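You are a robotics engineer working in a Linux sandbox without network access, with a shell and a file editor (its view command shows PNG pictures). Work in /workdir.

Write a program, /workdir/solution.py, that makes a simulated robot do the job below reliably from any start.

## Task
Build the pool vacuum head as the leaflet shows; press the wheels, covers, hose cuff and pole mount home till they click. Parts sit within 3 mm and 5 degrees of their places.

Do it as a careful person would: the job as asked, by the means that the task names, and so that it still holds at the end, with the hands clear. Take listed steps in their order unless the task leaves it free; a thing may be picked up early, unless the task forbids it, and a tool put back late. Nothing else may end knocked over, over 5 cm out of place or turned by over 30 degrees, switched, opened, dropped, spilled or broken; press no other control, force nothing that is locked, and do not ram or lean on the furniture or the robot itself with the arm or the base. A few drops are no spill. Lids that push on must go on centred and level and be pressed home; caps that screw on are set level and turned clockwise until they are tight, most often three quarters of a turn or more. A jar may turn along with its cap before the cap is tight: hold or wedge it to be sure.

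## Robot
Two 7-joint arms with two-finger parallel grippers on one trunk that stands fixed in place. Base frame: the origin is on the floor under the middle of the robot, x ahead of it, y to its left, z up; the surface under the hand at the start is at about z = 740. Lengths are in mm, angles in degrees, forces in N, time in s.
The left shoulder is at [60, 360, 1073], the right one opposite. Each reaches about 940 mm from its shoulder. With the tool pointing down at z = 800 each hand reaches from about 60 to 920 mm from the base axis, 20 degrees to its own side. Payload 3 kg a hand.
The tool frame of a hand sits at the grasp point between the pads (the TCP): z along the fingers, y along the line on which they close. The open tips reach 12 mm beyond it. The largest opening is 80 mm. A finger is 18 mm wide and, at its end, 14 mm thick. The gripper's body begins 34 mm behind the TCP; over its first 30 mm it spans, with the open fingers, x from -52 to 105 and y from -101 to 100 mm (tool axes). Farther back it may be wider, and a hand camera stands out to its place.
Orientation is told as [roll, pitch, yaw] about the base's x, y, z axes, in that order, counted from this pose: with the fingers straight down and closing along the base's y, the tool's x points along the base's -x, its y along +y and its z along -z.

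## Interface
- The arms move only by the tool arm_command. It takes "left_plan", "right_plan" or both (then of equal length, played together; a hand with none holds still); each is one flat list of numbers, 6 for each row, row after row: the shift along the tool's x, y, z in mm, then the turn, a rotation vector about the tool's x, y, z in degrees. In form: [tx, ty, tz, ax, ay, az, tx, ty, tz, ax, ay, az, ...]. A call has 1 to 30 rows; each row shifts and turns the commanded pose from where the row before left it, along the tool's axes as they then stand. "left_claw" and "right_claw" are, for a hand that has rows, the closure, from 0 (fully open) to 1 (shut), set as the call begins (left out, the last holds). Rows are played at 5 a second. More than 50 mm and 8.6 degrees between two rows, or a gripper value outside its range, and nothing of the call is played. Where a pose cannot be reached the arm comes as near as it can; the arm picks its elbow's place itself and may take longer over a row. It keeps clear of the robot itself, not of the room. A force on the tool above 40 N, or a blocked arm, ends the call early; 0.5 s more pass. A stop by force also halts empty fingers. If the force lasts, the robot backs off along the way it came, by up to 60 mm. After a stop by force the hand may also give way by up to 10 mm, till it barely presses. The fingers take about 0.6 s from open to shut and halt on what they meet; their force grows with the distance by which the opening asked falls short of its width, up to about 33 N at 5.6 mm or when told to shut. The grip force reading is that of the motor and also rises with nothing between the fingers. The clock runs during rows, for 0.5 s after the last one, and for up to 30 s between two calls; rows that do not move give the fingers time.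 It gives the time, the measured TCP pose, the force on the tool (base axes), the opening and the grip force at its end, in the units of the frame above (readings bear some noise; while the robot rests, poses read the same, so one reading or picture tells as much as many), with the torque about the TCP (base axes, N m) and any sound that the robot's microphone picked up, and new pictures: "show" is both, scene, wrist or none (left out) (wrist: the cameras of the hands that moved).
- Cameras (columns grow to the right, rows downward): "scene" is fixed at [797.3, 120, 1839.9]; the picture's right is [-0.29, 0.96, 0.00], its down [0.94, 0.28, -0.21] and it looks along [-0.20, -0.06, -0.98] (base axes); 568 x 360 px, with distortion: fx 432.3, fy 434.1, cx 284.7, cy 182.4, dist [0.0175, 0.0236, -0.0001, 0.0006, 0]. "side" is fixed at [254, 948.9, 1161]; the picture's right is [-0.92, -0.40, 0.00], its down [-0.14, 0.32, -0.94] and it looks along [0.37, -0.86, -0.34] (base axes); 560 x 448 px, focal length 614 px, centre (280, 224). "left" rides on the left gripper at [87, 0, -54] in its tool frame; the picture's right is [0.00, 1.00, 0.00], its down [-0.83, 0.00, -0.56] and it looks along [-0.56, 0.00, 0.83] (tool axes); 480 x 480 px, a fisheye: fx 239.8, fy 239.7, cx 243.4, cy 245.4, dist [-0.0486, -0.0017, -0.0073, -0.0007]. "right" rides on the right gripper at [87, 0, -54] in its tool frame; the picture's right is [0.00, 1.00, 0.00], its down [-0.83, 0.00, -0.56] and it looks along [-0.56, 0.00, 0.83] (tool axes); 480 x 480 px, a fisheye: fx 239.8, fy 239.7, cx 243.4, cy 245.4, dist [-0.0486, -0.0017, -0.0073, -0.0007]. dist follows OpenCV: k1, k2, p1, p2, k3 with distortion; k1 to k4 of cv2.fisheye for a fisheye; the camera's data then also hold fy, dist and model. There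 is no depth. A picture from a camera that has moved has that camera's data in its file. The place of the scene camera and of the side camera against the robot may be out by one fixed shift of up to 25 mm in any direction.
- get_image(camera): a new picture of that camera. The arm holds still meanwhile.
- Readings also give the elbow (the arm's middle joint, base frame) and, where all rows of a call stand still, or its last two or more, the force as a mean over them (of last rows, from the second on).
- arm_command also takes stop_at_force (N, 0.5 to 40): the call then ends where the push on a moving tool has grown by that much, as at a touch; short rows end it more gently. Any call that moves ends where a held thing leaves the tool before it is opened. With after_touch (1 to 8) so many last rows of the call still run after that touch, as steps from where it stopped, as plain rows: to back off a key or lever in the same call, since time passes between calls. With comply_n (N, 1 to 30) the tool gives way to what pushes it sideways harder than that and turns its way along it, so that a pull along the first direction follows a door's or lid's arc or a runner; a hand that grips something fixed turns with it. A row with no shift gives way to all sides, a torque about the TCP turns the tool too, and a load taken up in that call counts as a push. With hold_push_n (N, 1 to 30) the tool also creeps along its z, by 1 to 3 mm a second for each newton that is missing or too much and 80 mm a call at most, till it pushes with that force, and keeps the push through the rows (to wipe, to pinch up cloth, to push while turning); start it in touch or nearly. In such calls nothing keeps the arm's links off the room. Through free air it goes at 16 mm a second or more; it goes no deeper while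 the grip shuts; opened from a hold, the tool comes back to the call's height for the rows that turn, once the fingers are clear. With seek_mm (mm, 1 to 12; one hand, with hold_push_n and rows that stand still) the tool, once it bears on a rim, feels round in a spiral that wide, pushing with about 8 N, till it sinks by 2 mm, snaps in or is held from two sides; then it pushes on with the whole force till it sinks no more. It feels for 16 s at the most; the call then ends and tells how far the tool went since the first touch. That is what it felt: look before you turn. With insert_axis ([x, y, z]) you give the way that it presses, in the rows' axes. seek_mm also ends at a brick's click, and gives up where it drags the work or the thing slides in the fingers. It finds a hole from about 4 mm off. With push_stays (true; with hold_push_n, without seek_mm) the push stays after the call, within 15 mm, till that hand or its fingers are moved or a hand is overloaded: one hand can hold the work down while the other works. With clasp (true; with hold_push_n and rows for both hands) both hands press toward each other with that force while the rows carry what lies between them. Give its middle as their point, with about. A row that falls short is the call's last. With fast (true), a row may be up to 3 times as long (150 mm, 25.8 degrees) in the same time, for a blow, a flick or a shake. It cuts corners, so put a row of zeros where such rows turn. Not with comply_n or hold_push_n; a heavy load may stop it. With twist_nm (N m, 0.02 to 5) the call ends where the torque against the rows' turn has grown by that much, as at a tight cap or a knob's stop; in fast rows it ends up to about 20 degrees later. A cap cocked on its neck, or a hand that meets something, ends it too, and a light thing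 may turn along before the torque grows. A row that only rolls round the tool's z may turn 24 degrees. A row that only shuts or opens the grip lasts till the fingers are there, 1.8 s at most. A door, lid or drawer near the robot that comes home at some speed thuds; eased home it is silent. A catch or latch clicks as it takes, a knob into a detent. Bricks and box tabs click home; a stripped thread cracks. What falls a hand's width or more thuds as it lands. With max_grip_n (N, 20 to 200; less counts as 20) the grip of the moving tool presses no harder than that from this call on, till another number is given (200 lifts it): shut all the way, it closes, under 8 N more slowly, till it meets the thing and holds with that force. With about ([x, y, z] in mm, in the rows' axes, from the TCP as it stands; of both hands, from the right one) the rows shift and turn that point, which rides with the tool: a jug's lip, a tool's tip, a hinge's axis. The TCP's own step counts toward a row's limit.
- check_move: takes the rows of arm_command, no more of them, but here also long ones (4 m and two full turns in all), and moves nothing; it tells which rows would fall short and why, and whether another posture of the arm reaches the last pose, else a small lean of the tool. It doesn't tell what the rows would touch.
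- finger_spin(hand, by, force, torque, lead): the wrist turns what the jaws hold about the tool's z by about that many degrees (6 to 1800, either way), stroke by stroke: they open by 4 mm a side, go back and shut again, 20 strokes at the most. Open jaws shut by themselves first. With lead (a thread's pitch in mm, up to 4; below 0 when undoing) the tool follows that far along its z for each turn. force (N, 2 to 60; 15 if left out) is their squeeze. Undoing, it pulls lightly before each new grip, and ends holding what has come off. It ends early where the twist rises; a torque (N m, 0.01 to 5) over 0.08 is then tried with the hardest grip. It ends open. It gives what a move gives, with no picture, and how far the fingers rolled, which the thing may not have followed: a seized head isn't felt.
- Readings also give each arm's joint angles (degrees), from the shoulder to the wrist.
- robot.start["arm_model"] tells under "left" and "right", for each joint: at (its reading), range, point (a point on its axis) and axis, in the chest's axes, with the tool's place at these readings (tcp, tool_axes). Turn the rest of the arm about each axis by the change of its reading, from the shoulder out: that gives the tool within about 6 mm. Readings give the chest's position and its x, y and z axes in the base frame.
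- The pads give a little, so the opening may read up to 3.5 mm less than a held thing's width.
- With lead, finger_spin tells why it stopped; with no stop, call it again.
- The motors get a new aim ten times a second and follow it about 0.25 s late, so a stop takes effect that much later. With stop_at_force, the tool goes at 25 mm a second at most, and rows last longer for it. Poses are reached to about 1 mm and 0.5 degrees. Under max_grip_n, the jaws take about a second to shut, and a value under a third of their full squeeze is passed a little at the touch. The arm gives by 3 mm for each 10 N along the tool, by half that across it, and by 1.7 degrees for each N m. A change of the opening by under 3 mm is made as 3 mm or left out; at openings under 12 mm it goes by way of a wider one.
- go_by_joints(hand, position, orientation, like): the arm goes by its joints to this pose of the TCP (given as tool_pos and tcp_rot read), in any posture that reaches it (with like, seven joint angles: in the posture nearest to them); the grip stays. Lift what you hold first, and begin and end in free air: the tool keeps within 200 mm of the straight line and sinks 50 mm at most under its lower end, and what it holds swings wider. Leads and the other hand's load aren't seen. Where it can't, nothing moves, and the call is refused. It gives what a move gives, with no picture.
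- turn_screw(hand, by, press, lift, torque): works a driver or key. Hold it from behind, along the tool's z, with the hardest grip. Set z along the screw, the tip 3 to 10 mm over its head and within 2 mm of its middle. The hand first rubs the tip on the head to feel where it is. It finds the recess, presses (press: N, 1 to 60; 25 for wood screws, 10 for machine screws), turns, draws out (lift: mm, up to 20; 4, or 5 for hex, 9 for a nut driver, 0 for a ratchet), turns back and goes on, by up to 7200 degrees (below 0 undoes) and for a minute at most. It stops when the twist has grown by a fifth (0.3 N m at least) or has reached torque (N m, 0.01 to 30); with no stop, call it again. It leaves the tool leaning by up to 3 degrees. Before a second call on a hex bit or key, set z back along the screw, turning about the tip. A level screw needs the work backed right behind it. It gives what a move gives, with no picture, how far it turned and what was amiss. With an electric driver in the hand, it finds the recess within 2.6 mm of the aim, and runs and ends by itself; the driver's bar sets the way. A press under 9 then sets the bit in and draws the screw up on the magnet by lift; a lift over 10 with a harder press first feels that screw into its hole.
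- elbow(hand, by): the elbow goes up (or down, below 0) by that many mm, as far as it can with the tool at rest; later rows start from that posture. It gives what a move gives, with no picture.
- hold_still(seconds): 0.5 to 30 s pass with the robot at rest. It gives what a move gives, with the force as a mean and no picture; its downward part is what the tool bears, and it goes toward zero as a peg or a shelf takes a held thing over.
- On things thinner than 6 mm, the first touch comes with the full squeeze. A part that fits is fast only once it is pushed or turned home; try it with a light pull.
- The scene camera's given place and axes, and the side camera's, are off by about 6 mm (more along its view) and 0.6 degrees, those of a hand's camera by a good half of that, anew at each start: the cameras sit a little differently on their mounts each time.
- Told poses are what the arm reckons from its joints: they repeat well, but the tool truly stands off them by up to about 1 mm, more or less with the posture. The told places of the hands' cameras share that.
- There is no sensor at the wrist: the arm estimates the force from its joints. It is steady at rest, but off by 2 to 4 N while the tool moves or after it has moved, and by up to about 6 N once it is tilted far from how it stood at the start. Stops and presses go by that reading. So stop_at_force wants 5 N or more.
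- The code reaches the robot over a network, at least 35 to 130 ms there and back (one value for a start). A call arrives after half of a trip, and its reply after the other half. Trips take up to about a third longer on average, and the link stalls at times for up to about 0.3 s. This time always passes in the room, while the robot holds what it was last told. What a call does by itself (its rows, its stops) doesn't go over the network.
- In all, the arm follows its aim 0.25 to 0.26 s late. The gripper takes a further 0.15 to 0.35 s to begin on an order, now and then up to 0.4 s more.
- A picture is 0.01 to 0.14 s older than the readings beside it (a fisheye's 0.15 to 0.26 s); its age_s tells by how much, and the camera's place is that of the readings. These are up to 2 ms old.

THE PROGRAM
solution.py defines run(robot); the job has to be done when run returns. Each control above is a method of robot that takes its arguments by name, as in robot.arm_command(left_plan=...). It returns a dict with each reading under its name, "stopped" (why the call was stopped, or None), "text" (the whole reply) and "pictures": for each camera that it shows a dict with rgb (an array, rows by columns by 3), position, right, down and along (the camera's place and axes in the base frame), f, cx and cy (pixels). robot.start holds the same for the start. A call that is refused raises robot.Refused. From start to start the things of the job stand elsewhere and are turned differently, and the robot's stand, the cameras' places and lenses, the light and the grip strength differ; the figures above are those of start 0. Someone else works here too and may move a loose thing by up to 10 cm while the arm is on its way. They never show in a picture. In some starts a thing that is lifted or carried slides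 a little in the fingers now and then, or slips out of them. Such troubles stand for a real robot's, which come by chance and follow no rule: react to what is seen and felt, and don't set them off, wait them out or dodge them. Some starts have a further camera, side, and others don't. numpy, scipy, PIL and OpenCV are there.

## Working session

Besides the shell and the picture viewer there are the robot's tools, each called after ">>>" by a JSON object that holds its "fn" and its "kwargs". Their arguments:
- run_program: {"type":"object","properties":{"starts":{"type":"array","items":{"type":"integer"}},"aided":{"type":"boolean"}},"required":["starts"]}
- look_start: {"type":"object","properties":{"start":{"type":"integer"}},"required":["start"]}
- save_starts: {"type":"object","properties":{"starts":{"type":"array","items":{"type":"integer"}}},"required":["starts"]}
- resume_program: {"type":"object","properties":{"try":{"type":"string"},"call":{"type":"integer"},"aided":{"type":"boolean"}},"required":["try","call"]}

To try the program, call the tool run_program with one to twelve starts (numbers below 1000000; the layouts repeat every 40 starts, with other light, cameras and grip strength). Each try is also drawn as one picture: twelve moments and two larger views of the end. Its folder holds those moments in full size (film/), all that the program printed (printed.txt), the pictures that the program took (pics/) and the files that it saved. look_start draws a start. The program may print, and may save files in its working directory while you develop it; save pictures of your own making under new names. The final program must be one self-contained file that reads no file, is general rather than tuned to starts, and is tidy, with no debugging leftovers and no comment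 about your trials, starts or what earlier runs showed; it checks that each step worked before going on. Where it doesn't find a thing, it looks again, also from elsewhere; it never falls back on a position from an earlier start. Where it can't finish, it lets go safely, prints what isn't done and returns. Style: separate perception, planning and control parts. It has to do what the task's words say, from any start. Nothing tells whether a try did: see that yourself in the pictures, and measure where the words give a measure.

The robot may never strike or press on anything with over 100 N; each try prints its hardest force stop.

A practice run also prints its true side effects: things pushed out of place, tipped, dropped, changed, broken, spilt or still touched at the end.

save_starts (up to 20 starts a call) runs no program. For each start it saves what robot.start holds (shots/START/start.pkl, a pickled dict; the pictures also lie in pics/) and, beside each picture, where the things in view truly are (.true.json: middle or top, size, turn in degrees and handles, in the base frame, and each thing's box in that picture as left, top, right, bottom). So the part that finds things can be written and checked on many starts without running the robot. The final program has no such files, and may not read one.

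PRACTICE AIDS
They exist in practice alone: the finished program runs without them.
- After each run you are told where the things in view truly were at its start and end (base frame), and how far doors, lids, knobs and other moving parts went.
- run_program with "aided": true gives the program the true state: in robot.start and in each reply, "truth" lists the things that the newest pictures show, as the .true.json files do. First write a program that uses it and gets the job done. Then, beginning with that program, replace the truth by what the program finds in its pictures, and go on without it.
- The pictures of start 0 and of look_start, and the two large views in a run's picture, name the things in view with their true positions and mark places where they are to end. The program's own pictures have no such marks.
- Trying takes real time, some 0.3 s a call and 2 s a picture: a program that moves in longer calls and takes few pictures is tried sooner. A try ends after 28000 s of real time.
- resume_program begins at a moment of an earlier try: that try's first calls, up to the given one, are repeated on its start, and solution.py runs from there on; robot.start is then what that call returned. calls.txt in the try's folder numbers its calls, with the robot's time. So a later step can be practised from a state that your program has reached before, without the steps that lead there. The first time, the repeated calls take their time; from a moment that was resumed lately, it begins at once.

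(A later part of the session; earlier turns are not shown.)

>>> {"fn": "run_program", "kwargs": {"starts": [248,249,250,251,252,253,255,256], "aided": false}}

```text
start 248: the program ran to its end; ended at 911 s after 424 calls; force stops 0; side effects: none; picture: runs/039_start248/film.png
truly, at the start (base frame, mm): vacuum head body middle [610.0, 0.0, 755.0], turned -90.0 degrees; ballast weight middle [597.0, -505.0, 748.0], turned 131.0 degrees; ballast weight middle [406.0, -130.0, 748.0], turned -34.0 degrees; ballast weight middle [571.0, -316.0, 748.0], turned 96.0 degrees; ballast weight middle [565.0, -440.0, 748.0], turned 81.0 degrees; wheel middle [409.0, 68.0, 754.0], turned 86.0 degrees; wheel middle [450.0, 240.0, 754.0], turned -76.0 degrees; wheel middle [529.0, 371.0, 754.0], turned -177.0 degrees; wheel middle [423.0, -36.0, 754.0], turned 171.0 degrees; weight cover middle [710.0, -343.0, 750.0], turned -81.0 degrees; weight cover middle [769.0, -210.0, 750.0], turned -174.0 degrees; hose cuff middle [822.0, 274.0, 761.0], turned -116.0 degrees; pole mount middle [778.0, 142.0, 754.0], turned 33.0 degrees; wheel holder middle [590.0, 255.0, 758.0], turned -90.0 degrees
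truly, at the end (base frame, mm): vacuum head body middle [612.0, 1.0, 755.0], turned -91.0 degrees; ballast weight middle [577.0, -66.0, 761.0], turned 89.0 degrees; ballast weight middle [646.0, 69.0, 761.0], turned 89.0 degrees; ballast weight middle [645.0, -67.0, 761.0], turned 89.0 degrees; ballast weight middle [578.0, 69.0, 761.0], turned 89.0 degrees; wheel middle [565.0, -121.0, 763.0], turned -90.0 degrees; wheel middle [567.0, 123.0, 763.0], turned 90.0 degrees; wheel middle [657.0, -122.0, 763.0], turned -90.0 degrees; wheel middle [659.0, 122.0, 763.0], turned -91.0 degrees; weight cover middle [611.0, -67.0, 763.0], turned -91.0 degrees; weight cover middle [612.0, 69.0, 763.0], turned 90.0 degrees; hose cuff middle [586.0, 1.0, 783.0], turned 178.0 degrees; pole mount middle [656.0, 0.0, 803.0], turned -90.0 degrees
The vacuum head is built.

start 249: the program ran to its end; ended at 1014 s after 467 calls; force stops 0; side effects: none; picture: runs/039_start249/film.png
truly, at the start (base frame, mm): vacuum head body middle [431.0, 166.0, 755.0], turned -178.0 degrees; ballast weight middle [634.0, 102.0, 748.0], turned -168.0 degrees; ballast weight middle [726.0, 62.0, 748.0], turned -57.0 degrees; ballast weight middle [730.0, 149.0, 748.0], turned 79.0 degrees; ballast weight middle [645.0, -88.0, 748.0], turned -16.0 degrees; wheel middle [770.0, 378.0, 754.0], turned -38.0 degrees; wheel middle [578.0, 536.0, 754.0], turned -3.0 degrees; wheel middle [668.0, 283.0, 754.0], turned 140.0 degrees; wheel middle [739.0, 242.0, 754.0], turned -151.0 degrees; weight cover middle [483.0, -30.0, 750.0], turned -165.0 degrees; weight cover middle [494.0, -226.0, 750.0], turned 66.0 degrees; hose cuff middle [431.0, 391.0, 761.0], turned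 176.0 degrees; pole mount middle [740.0, 483.0, 754.0], turned -164.0 degrees; wheel holder middle [590.0, 405.0, 758.0], turned -90.0 degrees; leaflet middle [907.0, 111.0, 873.0], turned -94.0 degrees
truly, at the end (base frame, mm): vacuum head body middle [434.0, 169.0, 755.0], turned -177.0 degrees; ballast weight middle [503.0, 139.0, 761.0], turned -177.0 degrees; ballast weight middle [364.0, 201.0, 761.0], turned 2.0 degrees; ballast weight middle [500.0, 206.0, 761.0], turned 3.0 degrees; ballast weight middle [367.0, 133.0, 761.0], turned -178.0 degrees; wheel middle [310.0, 210.0, 763.0], turned -177.0 degrees; wheel middle [314.0, 118.0, 763.0], turned -177.0 degrees; wheel middle [558.0, 129.0, 763.0], turned -178.0 degrees; wheel middle [554.0, 221.0, 763.0], turned -177.0 degrees; weight cover middle [502.0, 173.0, 763.0], turned -177.0 degrees; weight cover middle [366.0, 166.0, 763.0], turned -177.0 degrees; hose cuff middle [433.0, 195.0, 783.0], turned -57.0 degrees; pole mount middle [436.0, 126.0, 803.0], turned -177.0 degrees; wheel holder middle [590.0, 405.0, 758.0], turned -90.0 degrees
Setback: the wheel is no longer where it was.
Setback: the wheel is no longer where it was.
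Setback: a weight is not in its pocket.
The vacuum head is built.

start 250: the program ran to its end; ended at 903 s after 404 calls; force stops 0; side effects: none; picture: runs/039_start250/film.png
truly, at the start (base frame, mm): vacuum head body middle [662.0, 56.0, 755.0], turned -91.0 degrees; ballast weight middle [689.0, -198.0, 748.0], turned 69.0 degrees; ballast weight middle [504.0, -78.0, 748.0], turned -157.0 degrees; ballast weight middle [784.0, 16.0, 748.0], turned -159.0 degrees; ballast weight middle [674.0, -140.0, 748.0], turned 74.0 degrees; wheel middle [645.0, 413.0, 754.0], turned -82.0 degrees; wheel middle [771.0, 399.0, 754.0], turned 33.0 degrees; wheel middle [515.0, 37.0, 754.0], turned 152.0 degrees; wheel middle [760.0, 256.0, 754.0], turned -156.0 degrees; weight cover middle [668.0, -440.0, 750.0], turned -90.0 degrees; weight cover middle [778.0, -328.0, 750.0], turned -51.0 degrees; hose cuff middle [872.0, 453.0, 761.0], turned -7.0 degrees; pole mount middle [513.0, 194.0, 754.0], turned -24.0 degrees; wheel holder middle [640.0, 305.0, 758.0], turned -90.0 degrees
truly, at the end (base frame, mm): vacuum head body middle [662.0, 57.0, 755.0], turned -91.0 degrees; ballast weight middle [694.0, -11.0, 761.0], turned -91.0 degrees; ballast weight middle [699.0, 124.0, 761.0], turned -91.0 degrees; ballast weight middle [631.0, 126.0, 761.0], turned 89.0 degrees; ballast weight middle [626.0, -9.0, 761.0], turned 88.0 degrees; wheel middle [613.0, -63.0, 763.0], turned 89.0 degrees; wheel middle [705.0, -66.0, 763.0], turned -91.0 degrees; wheel middle [712.0, 178.0, 763.0], turned -92.0 degrees; wheel middle [620.0, 180.0, 763.0], turned -92.0 degrees; weight cover middle [664.0, 125.0, 763.0], turned -91.0 degrees; weight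 cover middle [661.0, -11.0, 763.0], turned -91.0 degrees; hose cuff middle [636.0, 58.0, 783.0], turned 75.0 degrees; pole mount middle [706.0, 56.0, 803.0], turned -92.0 degrees
The vacuum head is built.

start 251: the program ran to its end; ended at 922 s after 425 calls; force stops 0; side effects: none; picture: runs/039_start251/film.png
truly, at the start (base frame, mm): vacuum head body middle [601.0, 10.0, 755.0], turned -92.0 degrees; ballast weight middle [623.0, -246.0, 748.0], turned -18.0 degrees; ballast weight middle [477.0, -198.0, 748.0], turned -106.0 degrees; ballast weight middle [816.0, -254.0, 748.0], turned 179.0 degrees; ballast weight middle [731.0, -129.0, 748.0], turned -49.0 degrees; wheel middle [383.0, 204.0, 754.0], turned 62.0 degrees; wheel middle [756.0, 109.0, 754.0], turned 146.0 degrees; wheel middle [759.0, 217.0, 754.0], turned 31.0 degrees; wheel middle [438.0, 300.0, 754.0], turned -32.0 degrees; weight cover middle [728.0, -422.0, 750.0], turned -80.0 degrees; weight cover middle [482.0, -320.0, 750.0], turned 2.0 degrees; hose cuff middle [731.0, -40.0, 761.0], turned -87.0 degrees; pole mount middle [713.0, 430.0, 754.0], turned -152.0 degrees; wheel holder middle [590.0, 305.0, 758.0], turned -90.0 degrees; leaflet middle [938.0, 25.0, 873.0], turned -81.0 degrees
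truly, at the end (base frame, mm): vacuum head body middle [603.0, 0.0, 755.0], turned -92.0 degrees; ballast weight middle [566.0, -66.0, 761.0], turned 88.0 degrees; ballast weight middle [572.0, 70.0, 761.0], turned 88.0 degrees; ballast weight middle [634.0, -69.0, 761.0], turned 88.0 degrees; ballast weight middle [639.0, 67.0, 761.0], turned -92.0 degrees; wheel middle [654.0, 120.0, 763.0], turned -93.0 degrees; wheel middle [552.0, -120.0, 763.0], turned -92.0 degrees; wheel middle [644.0, -124.0, 763.0], turned 88.0 degrees; wheel middle [562.0, 124.0, 763.0], turned 88.0 degrees; weight cover middle [601.0, -68.0, 763.0], turned -92.0 degrees; weight cover middle [606.0, 68.0, 763.0], turned -92.0 degrees; hose cuff middle [577.0, 1.0, 783.0], turned 178.0 degrees; pole mount middle [647.0, -2.0, 803.0], turned -92.0 degrees; wheel holder middle [590.0, 305.0, 758.0], turned -90.0 degrees
Setback: the hose cuff is no longer where it was.
The vacuum head is built.

start 252: the program ran to its end; ended at 971 s after 437 calls; force stops 0; side effects: none; picture: runs/039_start252/film.png
truly, at the start (base frame, mm): vacuum head body middle [591.0, 53.0, 755.0], turned -90.0 degrees; ballast weight middle [565.0, -345.0, 748.0], turned 164.0 degrees; ballast weight middle [723.0, -99.0, 748.0], turned -145.0 degrees; ballast weight middle [390.0, -53.0, 748.0], turned -73.0 degrees; ballast weight middle [724.0, -15.0, 748.0], turned -102.0 degrees; wheel middle [590.0, 437.0, 754.0], turned -36.0 degrees; wheel middle [712.0, 410.0, 754.0], turned -114.0 degrees; wheel middle [858.0, 257.0, 754.0], turned -49.0 degrees; wheel middle [779.0, 336.0, 754.0], turned 57.0 degrees; weight cover middle [481.0, -201.0, 750.0], turned 159.0 degrees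; weight cover middle [682.0, -310.0, 750.0], turned 46.0 degrees; hose cuff middle [425.0, 399.0, 761.0], turned -32.0 degrees; pole mount middle [819.0, 441.0, 754.0], turned -149.0 degrees; wheel holder middle [590.0, 305.0, 758.0], turned -90.0 degrees; leaflet middle [887.0, -70.0, 873.0], turned -87.0 degrees
truly, at the end (base frame, mm): vacuum head body middle [591.0, 56.0, 755.0], turned -90.0 degrees; ballast weight middle [624.0, -11.0, 761.0], turned -90.0 degrees; ballast weight middle [556.0, -12.0, 761.0], turned 90.0 degrees; ballast weight middle [558.0, 123.0, 761.0], turned 90.0 degrees; ballast weight middle [625.0, 123.0, 761.0], turned -90.0 degrees; wheel middle [544.0, 178.0, 763.0], turned -90.0 degrees; wheel middle [545.0, -66.0, 763.0], turned -90.0 degrees; wheel middle [636.0, 178.0, 763.0], turned 90.0 degrees; wheel middle [637.0, -66.0, 763.0], turned -90.0 degrees; weight cover middle [591.0, 124.0, 763.0], turned 90.0 degrees; weight cover middle [591.0, -12.0, 763.0], turned 90.0 degrees; hose cuff middle [565.0, 56.0, 783.0], turned -137.0 degrees; pole mount middle [635.0, 56.0, 803.0], turned 90.0 degrees; wheel holder middle [590.0, 305.0, 758.0], turned -90.0 degrees
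Setback: the wheel slipped out of the fingers.
The vacuum head is built.

start 253: the program ran to its end; ended at 1006 s after 454 calls; force stops 0; side effects: none; picture: runs/039_start253/film.png
truly, at the start (base frame, mm): vacuum head body middle [476.0, 97.0, 755.0], turned 91.0 degrees; ballast weight middle [709.0, 117.0, 748.0], turned -132.0 degrees; ballast weight middle [681.0, -7.0, 748.0], turned -149.0 degrees; ballast weight middle [809.0, 130.0, 748.0], turned 94.0 degrees; ballast weight middle [615.0, -32.0, 748.0], turned 3.0 degrees; wheel middle [686.0, 210.0, 754.0], turned 60.0 degrees; wheel middle [503.0, 366.0, 754.0], turned 129.0 degrees; wheel middle [572.0, 492.0, 754.0], turned 63.0 degrees; wheel middle [905.0, 456.0, 754.0], turned 173.0 degrees; weight cover middle [825.0, -207.0, 750.0], turned -41.0 degrees; weight cover middle [600.0, -330.0, 750.0], turned -79.0 degrees; hose cuff middle [774.0, -45.0, 761.0], turned 134.0 degrees; pole mount middle [713.0, 484.0, 754.0], turned 9.0 degrees; wheel holder middle [640.0, 355.0, 758.0], turned -90.0 degrees; leaflet middle [964.0, 134.0, 873.0], turned -92.0 degrees
truly, at the end (base frame, mm): vacuum head body middle [477.0, 103.0, 755.0], turned 91.0 degrees; ballast weight middle [510.0, 171.0, 761.0], turned 91.0 degrees; ballast weight middle [441.0, 171.0, 761.0], turned -89.0 degrees; ballast weight middle [444.0, 33.0, 761.0], turned 91.0 degrees; ballast weight middle [512.0, 35.0, 761.0], turned 91.0 degrees; wheel middle [434.0, -20.0, 763.0], turned -88.0 degrees; wheel middle [526.0, -18.0, 763.0], turned 91.0 degrees; wheel middle [521.0, 226.0, 763.0], turned 92.0 degrees; wheel middle [429.0, 224.0, 763.0], turned 92.0 degrees; weight cover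 middle [476.0, 171.0, 763.0], turned -89.0 degrees; weight cover middle [479.0, 35.0, 763.0], turned 91.0 degrees; hose cuff middle [503.0, 103.0, 783.0], turned 61.0 degrees; pole mount middle [433.0, 102.0, 803.0], turned 91.0 degrees
Setback: the wheel is no longer where it was.
Setback: the wheel is no longer where it was.
Setback: the weight slipped out of the fingers.
Setback: the pole mount slipped out of the fingers.
The vacuum head is built.

start 255: the program ran to its end; ended at 838 s after 397 calls; force stops 0; side effects: none; picture: runs/039_start255/film.png
truly, at the start (base frame, mm): vacuum head body middle [510.0, 74.0, 755.0], turned 144.0 degrees; ballast weight middle [683.0, -170.0, 748.0], turned -86.0 degrees; ballast weight middle [719.0, -262.0, 748.0], turned -83.0 degrees; ballast weight middle [428.0, -134.0, 748.0], turned 160.0 degrees; ballast weight middle [617.0, -217.0, 748.0], turned 109.0 degrees; wheel middle [692.0, 292.0, 754.0], turned 51.0 degrees; wheel middle [771.0, 270.0, 754.0], turned -163.0 degrees; wheel middle [577.0, 471.0, 754.0], turned -156.0 degrees; wheel middle [748.0, 51.0, 754.0], turned -56.0 degrees; weight cover middle [594.0, -280.0, 750.0], turned -85.0 degrees; weight cover middle [414.0, -279.0, 750.0], turned -149.0 degrees; hose cuff middle [726.0, 162.0, 761.0], turned 94.0 degrees; pole mount middle [815.0, 464.0, 754.0], turned 11.0 degrees; wheel holder middle [590.0, 305.0, 758.0], turned -90.0 degrees
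truly, at the end (base frame, mm): vacuum head body middle [514.0, 73.0, 755.0], turned 144.0 degrees; ballast weight middle [439.0, 87.0, 761.0], turned 144.0 degrees; ballast weight middle [549.0, 8.0, 761.0], turned -36.0 degrees; ballast weight middle [478.0, 140.0, 761.0], turned 145.0 degrees; ballast weight middle [588.0, 62.0, 761.0], turned 144.0 degrees; wheel middle [586.0, -35.0, 763.0], turned 144.0 degrees; wheel middle [640.0, 40.0, 763.0], turned 144.0 degrees; wheel middle [388.0, 107.0, 763.0], turned 145.0 degrees; wheel middle [441.0, 182.0, 763.0], turned 144.0 degrees; weight cover middle [569.0, 34.0, 763.0], turned -36.0 degrees; weight cover middle [459.0, 113.0, 763.0], turned -36.0 degrees; hose cuff middle [529.0, 95.0, 783.0], turned 94.0 degrees; pole mount middle [488.0, 38.0, 803.0], turned 145.0 degrees; wheel holder middle [590.0, 305.0, 758.0], turned -90.0 degrees
The vacuum head is built.

start 256: the program ran to its end; ended at 1055 s after 477 calls; force stops 0; side effects: none; picture: runs/039_start256/film.png
truly, at the start (base frame, mm): vacuum head body middle [534.0, 194.0, 755.0], turned -162.0 degrees; ballast weight middle [622.0, -40.0, 748.0], turned 37.0 degrees; ballast weight middle [672.0, -154.0, 748.0], turned 141.0 degrees; ballast weight middle [769.0, 158.0, 748.0], turned -123.0 degrees; ballast weight middle [581.0, -152.0, 748.0], turned -147.0 degrees; wheel middle [841.0, 408.0, 754.0], turned -106.0 degrees; wheel middle [885.0, 489.0, 754.0], turned 18.0 degrees; wheel middle [797.0, 234.0, 754.0], turned -32.0 degrees; wheel middle [545.0, 361.0, 754.0], turned 163.0 degrees; weight cover middle [764.0, -272.0, 750.0], turned 0.0 degrees; weight cover middle [760.0, -111.0, 750.0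], turned -175.0 degrees; hose cuff middle [855.0, 105.0, 761.0], turned -64.0 degrees; pole mount middle [682.0, 534.0, 754.0], turned -16.0 degrees; wheel holder middle [690.0, 405.0, 758.0], turned -90.0 degrees
truly, at the end (base frame, mm): vacuum head body middle [533.0, 194.0, 755.0], turned -163.0 degrees; ballast weight middle [458.0, 207.0, 761.0], turned 17.0 degrees; ballast weight middle [478.0, 142.0, 761.0], turned -163.0 degrees; ballast weight middle [588.0, 246.0, 761.0], turned -163.0 degrees; ballast weight middle [608.0, 181.0, 761.0], turned -163.0 degrees; wheel middle [636.0, 274.0, 763.0], turned 17.0 degrees; wheel middle [663.0, 186.0, 763.0], turned 17.0 degrees; wheel middle [403.0, 202.0, 763.0], turned -163.0 degrees; wheel middle [430.0, 114.0, 763.0], turned -163.0 degrees; weight cover middle [468.0, 174.0, 763.0], turned 17.0 degrees; weight cover middle [598.0, 214.0, 763.0], turned -163.0 degrees; hose cuff middle [525.0, 219.0, 783.0], turned 54.0 degrees; pole mount middle [546.0, 152.0, 803.0], turned -163.0 degrees
Setback: the wheel can't be brought to its seat as it is.
Setback: the wheel can't be brought to its seat as it is.
Setback: the wheel slipped out of the fingers.
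Setback: the hose cuff is no longer where it was.
The vacuum head is built.
```

```bash
cd /workdir; md5sum solution.py /tmp/final_036.py; wc -l solution.py; python3 -m py_compile solution.py && echo compiles; grep -nE "open\(|imwrite|imread|pickle|np\.load|np\.save|truth|TODO|DEBUG" solution.py | head; ls; echo; cat dev/ends.py
```

```text
b7cb8f1a6d95685aab9b377a463285dc  solution.py
b7cb8f1a6d95685aab9b377a463285dc  /tmp/final_036.py
2186 solution.py
compiles
__pycache__
dev
out
pics
runs
shots
solution.py
start0

import sys,re,numpy as np
S={'W':[(x,y) for x in(-68,68) for y in(-33.7,33.7)],'H':[(x,y) for x in(-122,122) for y in(-46,46)],'C':[(-68,0),(68,0)],'U':[(0,-26)],'P':[(0,44)]}
for l in open(sys.argv[1]):
    d={k:np.array(v.split(),float).reshape(-1,3) for k,v in re.findall(r'([A-Z]) ([-\d ]+)',l)}
    bx,by,a=d['B'][0]; c,s=np.cos(np.radians(a)),np.sin(np.radians(a)); off=ang=0
    for k,seats in S.items():
        loc=(d[k][:,:2]-(bx,by))@np.array([[c,-s],[s,c]]); D=np.linalg.norm(loc[:,None]-np.array(seats),axis=2)
        assert sorted(D.argmin(1))==list(range(len(seats))); off=max(off,D.min(1).max())
        if k!='U': ang=max(ang,np.abs((d[k][:,2]-a+90)%180-90).max())
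    print(l[:3],'worst offset %.1f mm, worst turn %.0f deg'%(off,ang))
```

```bash
cd /workdir; d=$(find . -maxdepth 2 -type d -name '*039*' | head -5); echo "$d"; for x in $d; do ls $x | head -30; done; find . -maxdepth 3 -path '*039*' -type f | head -30
```

```text
./runs/039_start249
./runs/039_start248
./runs/039_start251
./runs/039_start255
./runs/039_start253
calls.txt
film
film.png
pics
printed.txt
solution.py
calls.txt
film
film.png
pics
printed.txt
solution.py
calls.txt
film
film.png
pics
printed.txt
solution.py
calls.txt
film
film.png
pics
printed.txt
solution.py
calls.txt
film
film.png
pics
printed.txt
solution.py
./runs/039_start249/calls.txt
./runs/039_start249/solution.py
./runs/039_start249/printed.txt
./runs/039_start249/film.png
./runs/039_start248/calls.txt
./runs/039_start248/solution.py
./runs/039_start248/printed.txt
./runs/039_start248/film.png
./runs/039_start251/calls.txt
./runs/039_start251/solution.py
./runs/039_start251/printed.txt
./runs/039_start251/film.png
./runs/039_start255/calls.txt
./runs/039_start255/solution.py
./runs/039_start255/printed.txt
./runs/039_start255/film.png
./runs/039_start253/calls.txt
./runs/039_start253/solution.py
./runs/039_start253/printed.txt
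./runs/039_start253/film.png
./runs/039_start256/calls.txt
./runs/039_start256/solution.py
./runs/039_start256/printed.txt
./runs/039_start256/film.png
./runs/039_start252/calls.txt
./runs/039_start252/solution.py
./runs/039_start252/printed.txt
./runs/039_start252/film.png
./runs/039_start250/calls.txt
./runs/039_start250/solution.py
```

```bash
cd /workdir; ls runs | grep -E '^03[6-9]' | wc -l; for d in runs/03[6-9]_*; do md5sum < $d/solution.py; done | sort | uniq -c; echo; cat runs/039_start256/printed.txt | tail -30; echo; ls runs/039_start256/film; echo; cat runs/03[6-9]_*/printed.txt | sed -E 's/[0-9]+/N/g' | sort | uniq -c | sort -rn | head -60
```

```text
40
     40 b7cb8f1a6d95685aab9b377a463285dc  -

Setback: the wheel can't be brought to its seat as it is.
Setback: the wheel can't be brought to its seat as it is.
Setback: the wheel slipped out of the fingers.
Setback: the hose cuff is no longer where it was.
The vacuum head is built.

00_0s.png
01_37s.png
02_66s.png
03_139s.png
04_178s.png
05_253s.png
06_316s.png
07_438s.png
08_561s.png
09_768s.png
10_902s.png
11_1055s.png

     40 The vacuum head is built.
     11 Setback: the wheel is no longer where it was.
      6 Setback: the weight would not go in.
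      6 Setback: the pole mount slipped out of the fingers.
      5 Setback: the wheel slipped out of the fingers.
      5 Setback: the hose cuff is no longer where it was.
      4 Setback: the wheel can't be brought to its seat as it is.
      4 Setback: the weight slipped out of the fingers.
      3 Setback: the hose cuff slipped out of the fingers.
      2 Setback: the weight is no longer where it was.
      2 Setback: the pole mount can't be made out in the fingers.
      1 Setback: the weight can't be brought to its seat as it is.
      1 Setback: the way to the cover is not free.
      1 Setback: the pole mount would not go in.
      1 Setback: the pole mount is no longer where it was.
      1 Setback: the hose cuff has slid in the fingers.
      1 Setback: the cover slipped out of the fingers.
      1 Setback: the cover is no longer where it was.
      1 Setback: a weight is not in its pocket.
```

>>> {"fn": "run_program", "kwargs": {"starts": [257,260,263,266,269,272,275,278,283,290], "aided": false}}

```text
start 257: the program ran to its end; ended at 948 s after 422 calls; force stops 0; side effects: none; picture: runs/040_start257/film.png
truly, at the start (base frame, mm): vacuum head body middle [651.0, 120.0, 755.0], turned -89.0 degrees; ballast weight middle [577.0, -295.0, 748.0], turned 137.0 degrees; ballast weight middle [632.0, -173.0, 748.0], turned 148.0 degrees; ballast weight middle [724.0, -81.0, 748.0], turned 150.0 degrees; ballast weight middle [537.0, -226.0, 748.0], turned 94.0 degrees; wheel middle [784.0, 329.0, 754.0], turned -180.0 degrees; wheel middle [482.0, 162.0, 754.0], turned 174.0 degrees; wheel middle [519.0, 304.0, 754.0], turned -124.0 degrees; wheel middle [781.0, 195.0, 754.0], turned -94.0 degrees; weight cover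 middle [490.0, 5.0, 750.0], turned 170.0 degrees; weight cover middle [744.0, -244.0, 750.0], turned 137.0 degrees; hose cuff middle [918.0, 364.0, 761.0], turned 100.0 degrees; pole mount middle [693.0, 499.0, 754.0], turned 34.0 degrees; wheel holder middle [640.0, 355.0, 758.0], turned -90.0 degrees; leaflet middle [957.0, -10.0, 873.0], turned -94.0 degrees
truly, at the end (base frame, mm): vacuum head body middle [653.0, 117.0, 755.0], turned -89.0 degrees; ballast weight middle [687.0, 50.0, 761.0], turned 91.0 degrees; ballast weight middle [618.0, 185.0, 761.0], turned -89.0 degrees; ballast weight middle [686.0, 186.0, 761.0], turned 91.0 degrees; ballast weight middle [620.0, 49.0, 761.0], turned 91.0 degrees; wheel middle [701.0, -4.0, 763.0], turned -89.0 degrees; wheel middle [697.0, 240.0, 763.0], turned 91.0 degrees; wheel middle [609.0, -6.0, 763.0], turned -89.0 degrees; wheel middle [605.0, 238.0, 763.0], turned 91.0 degrees; weight cover middle [652.0, 185.0, 763.0], turned -89.0 degrees; weight cover middle [654.0, 49.0, 763.0], turned -89.0 degrees; hose cuff middle [627.0, 116.0, 783.0], turned 130.0 degrees; pole mount middle [697.0, 118.0, 803.0], turned 91.0 degrees
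Setback: the weight slipped out of the fingers.
Setback: the weight is no longer where it was.
Setback: the hose cuff is no longer where it was.
The vacuum head is built.

start 260: the program ran to its end; ended at 973 s after 437 calls; force stops 0; side effects: none; picture: runs/040_start260/film.png
truly, at the start (base frame, mm): vacuum head body middle [642.0, 176.0, 755.0], turned -90.0 degrees; ballast weight middle [711.0, -151.0, 748.0], turned 39.0 degrees; ballast weight middle [505.0, 21.0, 748.0], turned -106.0 degrees; ballast weight middle [702.0, -44.0, 748.0], turned -102.0 degrees; ballast weight middle [530.0, 172.0, 748.0], turned -9.0 degrees; wheel middle [701.0, 547.0, 754.0], turned -34.0 degrees; wheel middle [638.0, 375.0, 768.0], turned -176.0 degrees; wheel middle [513.0, 524.0, 754.0], turned 163.0 degrees; wheel middle [428.0, 252.0, 754.0], turned 30.0 degrees; weight cover middle [737.0, -231.0, 750.0], turned -86.0 degrees; weight cover middle [771.0, -353.0, 750.0], turned -76.0 degrees; hose cuff middle [775.0, 217.0, 761.0], turned -179.0 degrees; pole mount middle [826.0, 435.0, 754.0], turned -47.0 degrees; wheel holder middle [637.0, 411.0, 758.0], turned -89.0 degrees
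truly, at the end (base frame, mm): vacuum head body middle [639.0, 137.0, 755.0], turned -97.0 degrees; ballast weight middle [664.0, 66.0, 761.0], turned 83.0 degrees; ballast weight middle [680.0, 200.0, 761.0], turned 83.0 degrees; ballast weight middle [613.0, 208.0, 761.0], turned 83.0 degrees; ballast weight middle [598.0, 74.0, 761.0], turned 83.0 degrees; wheel middle [671.0, 11.0, 763.0], turned 83.0 degrees; wheel middle [608.0, 264.0, 763.0], turned 84.0 degrees; wheel middle [580.0, 21.0, 763.0], turned -97.0 degrees; wheel middle [699.0, 253.0, 763.0], turned 84.0 degrees; weight cover middle [647.0, 205.0, 763.0], turned 83.0 degrees; weight cover middle [632.0, 70.0, 763.0], turned -97.0 degrees; hose cuff middle [614.0, 140.0, 783.0], turned 9.0 degrees; pole mount middle [683.0, 132.0, 803.0], turned 83.0 degrees; wheel holder middle [637.0, 411.0, 758.0], turned -89.0 degrees
Setback: the wheel is no longer where it was.
Setback: the body is no longer where it was.
The vacuum head is built.

start 263: the program ran to its end; ended at 879 s after 408 calls; force stops 0; side effects: none; picture: runs/040_start263/film.png
truly, at the start (base frame, mm): vacuum head body middle [644.0, 123.0, 755.0], turned -91.0 degrees; ballast weight middle [512.0, 141.0, 748.0], turned -39.0 degrees; ballast weight middle [490.0, 6.0, 748.0], turned 140.0 degrees; ballast weight middle [505.0, -118.0, 748.0], turned 97.0 degrees; ballast weight middle [714.0, -92.0, 748.0], turned 152.0 degrees; wheel middle [640.0, 346.0, 764.0], turned 90.0 degrees; wheel middle [781.0, 287.0, 754.0], turned 123.0 degrees; wheel middle [869.0, 395.0, 754.0], turned 21.0 degrees; wheel middle [612.0, 482.0, 754.0], turned -103.0 degrees; weight cover middle [486.0, -210.0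, 750.0], turned -75.0 degrees; weight cover middle [804.0, -283.0, 750.0], turned -2.0 degrees; hose cuff middle [436.0, 358.0, 761.0], turned -63.0 degrees; pole mount middle [784.0, 402.0, 754.0], turned -1.0 degrees; wheel holder middle [640.0, 355.0, 758.0], turned -90.0 degrees
truly, at the end (base frame, mm): vacuum head body middle [646.0, 124.0, 755.0], turned -91.0 degrees; ballast weight middle [681.0, 191.0, 761.0], turned 89.0 degrees; ballast weight middle [614.0, 192.0, 761.0], turned 89.0 degrees; ballast weight middle [610.0, 58.0, 761.0], turned -91.0 degrees; ballast weight middle [677.0, 56.0, 761.0], turned 89.0 degrees; wheel middle [689.0, 1.0, 763.0], turned 89.0 degrees; wheel middle [597.0, 3.0, 763.0], turned -91.0 degrees; wheel middle [694.0, 245.0, 763.0], turned 89.0 degrees; wheel middle [602.0, 247.0, 763.0], turned 89.0 degrees; weight cover middle [647.0, 192.0, 763.0], turned 88.0 degrees; weight cover middle [644.0, 56.0, 763.0], turned -91.0 degrees; hose cuff middle [620.0, 125.0, 783.0], turned 102.0 degrees; pole mount middle [690.0, 123.0, 803.0], turned -91.0 degrees
The vacuum head is built.

start 266: the program ran to its end; ended at 884 s after 415 calls; force stops 0; side effects: none; picture: runs/040_start266/film.png
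truly, at the start (base frame, mm): vacuum head body middle [591.0, 27.0, 755.0], turned -92.0 degrees; ballast weight middle [714.0, -60.0, 748.0], turned 32.0 degrees; ballast weight middle [442.0, 76.0, 748.0], turned 132.0 degrees; ballast weight middle [478.0, -220.0, 748.0], turned 118.0 degrees; ballast weight middle [658.0, -176.0, 748.0], turned -42.0 degrees; wheel middle [351.0, 193.0, 754.0], turned 88.0 degrees; wheel middle [404.0, 303.0, 754.0], turned -20.0 degrees; wheel middle [700.0, 381.0, 754.0], turned -24.0 degrees; wheel middle [804.0, 359.0, 754.0], turned 13.0 degrees; weight cover middle [599.0, -294.0, 750.0], turned -74.0 degrees; weight cover middle [732.0, -407.0, 750.0], turned -87.0 degrees; hose cuff middle [731.0, 86.0, 761.0], turned -33.0 degrees; pole mount middle [594.0, 456.0, 754.0], turned -86.0 degrees; wheel holder middle [590.0, 305.0, 758.0], turned -90.0 degrees; leaflet middle [898.0, -35.0, 873.0], turned -86.0 degrees
truly, at the end (base frame, mm): vacuum head body middle [593.0, 25.0, 755.0], turned -92.0 degrees; ballast weight middle [562.0, 95.0, 761.0], turned 88.0 degrees; ballast weight middle [629.0, 91.0, 761.0], turned 88.0 degrees; ballast weight middle [556.0, -41.0, 761.0], turned 88.0 degrees; ballast weight middle [623.0, -44.0, 761.0], turned -92.0 degrees; wheel middle [644.0, 145.0, 763.0], turned -92.0 degrees; wheel middle [552.0, 148.0, 763.0], turned 88.0 degrees; wheel middle [542.0, -95.0, 763.0], turned 88.0 degrees; wheel middle [634.0, -99.0, 763.0], turned -92.0 degrees; weight cover middle [590.0, -43.0, 763.0], turned -92.0 degrees; weight cover middle [596.0, 93.0, 763.0], turned 88.0 degrees; hose cuff middle [567.0, 26.0, 783.0], turned -45.0 degrees; pole mount middle [637.0, 23.0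, 803.0], turned -92.0 degrees; wheel holder middle [590.0, 305.0, 758.0], turned -90.0 degrees
The vacuum head is built.

start 269: the program ran to its end; ended at 940 s after 425 calls; force stops 0; side effects: none; picture: runs/040_start269/film.png
truly, at the start (base frame, mm): vacuum head body middle [499.0, 117.0, 755.0], turned -15.0 degrees; ballast weight middle [544.0, -76.0, 748.0], turned 54.0 degrees; ballast weight middle [726.0, -348.0, 748.0], turned -159.0 degrees; ballast weight middle [718.0, 14.0, 748.0], turned -165.0 degrees; ballast weight middle [831.0, -213.0, 748.0], turned 48.0 degrees; wheel middle [607.0, 508.0, 754.0], turned -134.0 degrees; wheel middle [717.0, 129.0, 754.0], turned 140.0 degrees; wheel middle [375.0, 299.0, 754.0], turned 177.0 degrees; wheel middle [736.0, 376.0, 754.0], turned 166.0 degrees; weight cover middle [460.0, -268.0, 750.0], turned -33.0 degrees; weight cover middle [574.0, -247.0, 750.0], turned 14.0 degrees; hose cuff middle [742.0, 244.0, 761.0], turned -1.0 degrees; pole mount middle [910.0, 425.0, 754.0], turned 73.0 degrees; wheel holder middle [590.0, 355.0, 758.0], turned -90.0 degrees; leaflet middle [911.0, 85.0, 873.0], turned -97.0 degrees
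truly, at the end (base frame, mm): vacuum head body middle [503.0, 121.0, 755.0], turned -15.0 degrees; ballast weight middle [445.0, 171.0, 761.0], turned 166.0 degrees; ballast weight middle [560.0, 72.0, 761.0], turned -15.0 degrees; ballast weight middle [578.0, 136.0, 761.0], turned 166.0 degrees; ballast weight middle [428.0, 105.0, 761.0], turned -15.0 degrees; wheel middle [633.0, 135.0, 763.0], turned 165.0 degrees; wheel middle [374.0, 107.0, 763.0], turned -14.0 degrees; wheel middle [397.0, 196.0, 763.0], turned 166.0 degrees; wheel middle [610.0, 46.0, 763.0], turned 165.0 degrees; weight cover middle [438.0, 138.0, 763.0], turned -15.0 degrees; weight cover middle [569.0, 104.0, 763.0], turned -15.0 degrees; hose cuff middle [497.0, 96.0, 783.0], turned 79.0 degrees; pole mount middle [514.0, 164.0, 803.0], turned 166.0 degrees; wheel holder middle [590.0, 355.0, 758.0], turned -90.0 degrees
The vacuum head is built.

start 272: the program ran to its end; ended at 878 s after 406 calls; force stops 0; side effects: none; picture: runs/040_start272/film.png
truly, at the start (base frame, mm): vacuum head body middle [539.0, 106.0, 755.0], turned 149.0 degrees; ballast weight middle [615.0, -353.0, 748.0], turned -118.0 degrees; ballast weight middle [572.0, -140.0, 748.0], turned 93.0 degrees; ballast weight middle [550.0, -81.0, 748.0], turned 58.0 degrees; ballast weight middle [705.0, -166.0, 748.0], turned -61.0 degrees; wheel middle [772.0, 487.0, 754.0], turned -126.0 degrees; wheel middle [404.0, 442.0, 754.0], turned 166.0 degrees; wheel middle [445.0, 313.0, 754.0], turned -150.0 degrees; wheel middle [870.0, 287.0, 754.0], turned 139.0 degrees; weight cover middle [656.0, -239.0, 750.0], turned 75.0 degrees; weight cover middle [464.0, -336.0,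 750.0], turned 2.0 degrees; hose cuff middle [780.0, 396.0, 761.0], turned -149.0 degrees; pole mount middle [669.0, 522.0, 754.0], turned -158.0 degrees; wheel holder middle [590.0, 355.0, 758.0], turned -90.0 degrees
truly, at the end (base frame, mm): vacuum head body middle [539.0, 105.0, 755.0], turned 149.0 degrees; ballast weight middle [579.0, 42.0, 761.0], turned -31.0 degrees; ballast weight middle [463.0, 112.0, 761.0], turned -31.0 degrees; ballast weight middle [498.0, 167.0, 761.0], turned -31.0 degrees; ballast weight middle [614.0, 99.0, 761.0], turned -31.0 degrees; wheel middle [620.0, 2.0, 763.0], turned 149.0 degrees; wheel middle [410.0, 128.0, 763.0], turned -31.0 degrees; wheel middle [667.0, 81.0, 763.0], turned 149.0 degrees; wheel middle [457.0, 207.0, 763.0], turned -31.0 degrees; weight cover middle [597.0, 70.0, 763.0], turned 149.0 degrees; weight cover middle [480.0, 139.0, 763.0], turned -31.0 degrees; hose cuff middle [552.0, 127.0, 783.0], turned -46.0 degrees; pole mount middle [516.0, 67.0, 803.0], turned 149.0 degrees; wheel holder middle [590.0, 355.0, 758.0], turned -90.0 degrees
The vacuum head is built.

start 275: the program ran to its end; ended at 891 s after 396 calls; force stops 0; side effects: none; picture: runs/040_start275/film.png
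truly, at the start (base frame, mm): vacuum head body middle [535.0, 60.0, 755.0], turned -61.0 degrees; ballast weight middle [735.0, 109.0, 748.0], turned -6.0 degrees; ballast weight middle [645.0, -220.0, 748.0], turned -115.0 degrees; ballast weight middle [634.0, -274.0, 748.0], turned -79.0 degrees; ballast weight middle [786.0, -93.0, 748.0], turned 118.0 degrees; wheel middle [821.0, 309.0, 754.0], turned 148.0 degrees; wheel middle [766.0, 7.0, 754.0], turned -142.0 degrees; wheel middle [728.0, 399.0, 754.0], turned -31.0 degrees; wheel middle [527.0, 308.0, 754.0], turned -108.0 degrees; weight cover middle [621.0, -423.0, 750.0], turned -66.0 degrees; weight cover middle [782.0, -266.0, 750.0], turned -175.0 degrees; hose cuff middle [773.0, 240.0, 761.0], turned 14.0 degrees; pole mount middle [600.0, 432.0, 754.0], turned -105.0 degrees; wheel holder middle [640.0, 305.0, 758.0], turned -90.0 degrees
truly, at the end (base frame, mm): vacuum head body middle [535.0, 59.0, 755.0], turned -62.0 degrees; ballast weight middle [533.0, 135.0, 761.0], turned -62.0 degrees; ballast weight middle [597.0, 16.0, 761.0], turned 118.0 degrees; ballast weight middle [538.0, -16.0, 761.0], turned -62.0 degrees; ballast weight middle [472.0, 104.0, 761.0], turned -62.0 degrees; wheel middle [633.0, -27.0, 763.0], turned -62.0 degrees; wheel middle [518.0, 188.0, 763.0], turned 118.0 degrees; wheel middle [552.0, -70.0, 763.0], turned -62.0 degrees; wheel middle [437.0, 145.0, 763.0], turned 118.0 degrees; weight cover middle [567.0, -1.0, 763.0], turned -62.0 degrees; weight cover middle [503.0, 119.0, 763.0], turned 118.0 degrees; hose cuff middle [512.0, 47.0, 783.0], turned 167.0 degrees; pole mount middle [574.0, 80.0, 803.0], turned -62.0 degrees
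The vacuum head is built.

start 278: the program ran to its end; ended at 1108 s after 499 calls; force stops 0; side effects: none; picture: runs/040_start278/film.png
truly, at the start (base frame, mm): vacuum head body middle [482.0, -39.0, 755.0], turned -176.0 degrees; ballast weight middle [611.0, 121.0, 748.0], turned 72.0 degrees; ballast weight middle [712.0, -50.0, 748.0], turned 150.0 degrees; ballast weight middle [642.0, -225.0, 748.0], turned 119.0 degrees; ballast weight middle [626.0, -499.0, 748.0], turned -130.0 degrees; wheel middle [689.0, 362.0, 754.0], turned -13.0 degrees; wheel middle [782.0, 437.0, 754.0], turned 123.0 degrees; wheel middle [743.0, 122.0, 754.0], turned -179.0 degrees; wheel middle [507.0, 363.0, 754.0], turned 82.0 degrees; weight cover middle [504.0, -372.0, 750.0], turned -104.0 degrees; weight cover middle [659.0, -356.0, 750.0], turned -37.0 degrees; hose cuff middle [460.0, 186.0, 761.0], turned 82.0 degrees; pole mount middle [806.0, 262.0, 754.0], turned 74.0 degrees; wheel holder middle [590.0, 255.0, 758.0], turned -90.0 degrees
truly, at the end (base frame, mm): vacuum head body middle [485.0, -36.0, 755.0], turned -176.0 degrees; ballast weight middle [550.0, 1.0, 761.0], turned -176.0 degrees; ballast weight middle [420.0, -75.0, 761.0], turned -176.0 degrees; ballast weight middle [555.0, -65.0, 761.0], turned -176.0 degrees; ballast weight middle [415.0, -9.0, 761.0], turned -176.0 degrees; wheel middle [610.0, -74.0, 763.0], turned -176.0 degrees; wheel middle [360.0, 1.0, 763.0], turned -176.0 degrees; wheel middle [367.0, -91.0, 763.0], turned -176.0 degrees; wheel middle [604.0, 18.0, 763.0], turned -176.0 degrees; weight cover middle [417.0, -41.0, 763.0], turned 4.0 degrees; weight cover middle [553.0, -32.0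, 763.0], turned 4.0 degrees; hose cuff middle [483.0, -11.0, 783.0], turned 15.0 degrees; pole mount middle [488.0, -80.0, 803.0], turned -176.0 degrees
Setback: the weight slipped out of the fingers.
Setback: the weight slipped out of the fingers.
Setback: the weight slipped out of the fingers.
Setback: the hose cuff slipped out of the fingers.
Setback: the hose cuff is no longer where it was.
The vacuum head is built.

start 283: the program ran to its end; ended at 857 s after 410 calls; force stops 0; side effects: none; picture: runs/040_start283/film.png
truly, at the start (base frame, mm): vacuum head body middle [610.0, 0.0, 755.0], turned -90.0 degrees; ballast weight middle [687.0, -362.0, 748.0], turned -59.0 degrees; ballast weight middle [674.0, -182.0, 748.0], turned -86.0 degrees; ballast weight middle [619.0, -247.0, 748.0], turned -42.0 degrees; ballast weight middle [482.0, -136.0, 748.0], turned -144.0 degrees; wheel middle [780.0, 217.0, 754.0], turned -17.0 degrees; wheel middle [771.0, 24.0, 754.0], turned -78.0 degrees; wheel middle [374.0, 237.0, 754.0], turned -26.0 degrees; wheel middle [710.0, 243.0, 754.0], turned 112.0 degrees; weight cover middle [769.0, -122.0, 750.0], turned 1.0 degrees; weight cover middle [568.0, -419.0, 750.0], turned 12.0 degrees; hose cuff middle [663.0, 370.0, 761.0], turned 3.0 degrees; pole mount middle [426.0, 105.0, 754.0], turned -5.0 degrees; wheel holder middle [590.0, 255.0, 758.0], turned -90.0 degrees
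truly, at the end (base frame, mm): vacuum head body middle [614.0, -2.0, 755.0], turned -90.0 degrees; ballast weight middle [580.0, 66.0, 761.0], turned 90.0 degrees; ballast weight middle [647.0, 67.0, 761.0], turned -90.0 degrees; ballast weight middle [647.0, -70.0, 761.0], turned 90.0 degrees; ballast weight middle [580.0, -70.0, 761.0], turned 90.0 degrees; wheel middle [569.0, -125.0, 763.0], turned 90.0 degrees; wheel middle [660.0, 120.0, 763.0], turned -90.0 degrees; wheel middle [568.0, 119.0, 763.0], turned -90.0 degrees; wheel middle [661.0, -124.0, 763.0], turned -90.0 degrees; weight cover middle [614.0, 66.0, 763.0], turned -89.0 degrees; weight cover middle [615.0, -70.0, 763.0], turned -90.0 degrees; hose cuff middle [588.0, -2.0, 783.0], turned 120.0 degrees; pole mount middle [658.0, -2.0, 803.0], turned 90.0 degrees
The vacuum head is built.

start 290: the program ran to its end; ended at 1131 s after 505 calls; force stops 0; side effects: none; picture: runs/040_start290/film.png
truly, at the start (base frame, mm): vacuum head body middle [662.0, 56.0, 755.0], turned -91.0 degrees; ballast weight middle [689.0, -198.0, 748.0], turned 69.0 degrees; ballast weight middle [504.0, -78.0, 748.0], turned -157.0 degrees; ballast weight middle [784.0, 16.0, 748.0], turned -159.0 degrees; ballast weight middle [674.0, -140.0, 748.0], turned 74.0 degrees; wheel middle [645.0, 413.0, 754.0], turned -82.0 degrees; wheel middle [771.0, 399.0, 754.0], turned 33.0 degrees; wheel middle [515.0, 37.0, 754.0], turned 152.0 degrees; wheel middle [760.0, 256.0, 754.0], turned -156.0 degrees; weight cover middle [668.0, -440.0, 750.0], turned -90.0 degrees; weight cover middle [778.0, -328.0, 750.0], turned -51.0 degrees; hose cuff middle [872.0, 453.0, 761.0], turned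 -7.0 degrees; pole mount middle [513.0, 194.0, 754.0], turned -24.0 degrees; wheel holder middle [640.0, 305.0, 758.0], turned -90.0 degrees
truly, at the end (base frame, mm): vacuum head body middle [666.0, 57.0, 755.0], turned -91.0 degrees; ballast weight middle [697.0, -11.0, 761.0], turned -91.0 degrees; ballast weight middle [702.0, 124.0, 761.0], turned 88.0 degrees; ballast weight middle [635.0, 125.0, 761.0], turned 89.0 degrees; ballast weight middle [630.0, -9.0, 761.0], turned 89.0 degrees; wheel middle [617.0, -64.0, 763.0], turned -91.0 degrees; wheel middle [709.0, -66.0, 763.0], turned 89.0 degrees; wheel middle [715.0, 178.0, 763.0], turned -91.0 degrees; wheel middle [623.0, 180.0, 763.0], turned 89.0 degrees; weight cover middle [668.0, 125.0, 763.0], turned -91.0 degrees; weight cover middle [664.0, -11.0, 763.0], turned 89.0 degrees; hose cuff middle [640.0, 58.0, 783.0], turned 96.0 degrees; pole mount middle [710.0, 56.0, 803.0], turned 88.0 degrees
Setback: the wheel slipped out of the fingers.
Setback: the weight slipped out of the fingers.
Setback: the weight slipped out of the fingers.
Setback: the hose cuff is no longer where it was.
Setback: the hose cuff is no longer where it was.
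Setback: the hose cuff is no longer where it was.
The vacuum head is built.
```

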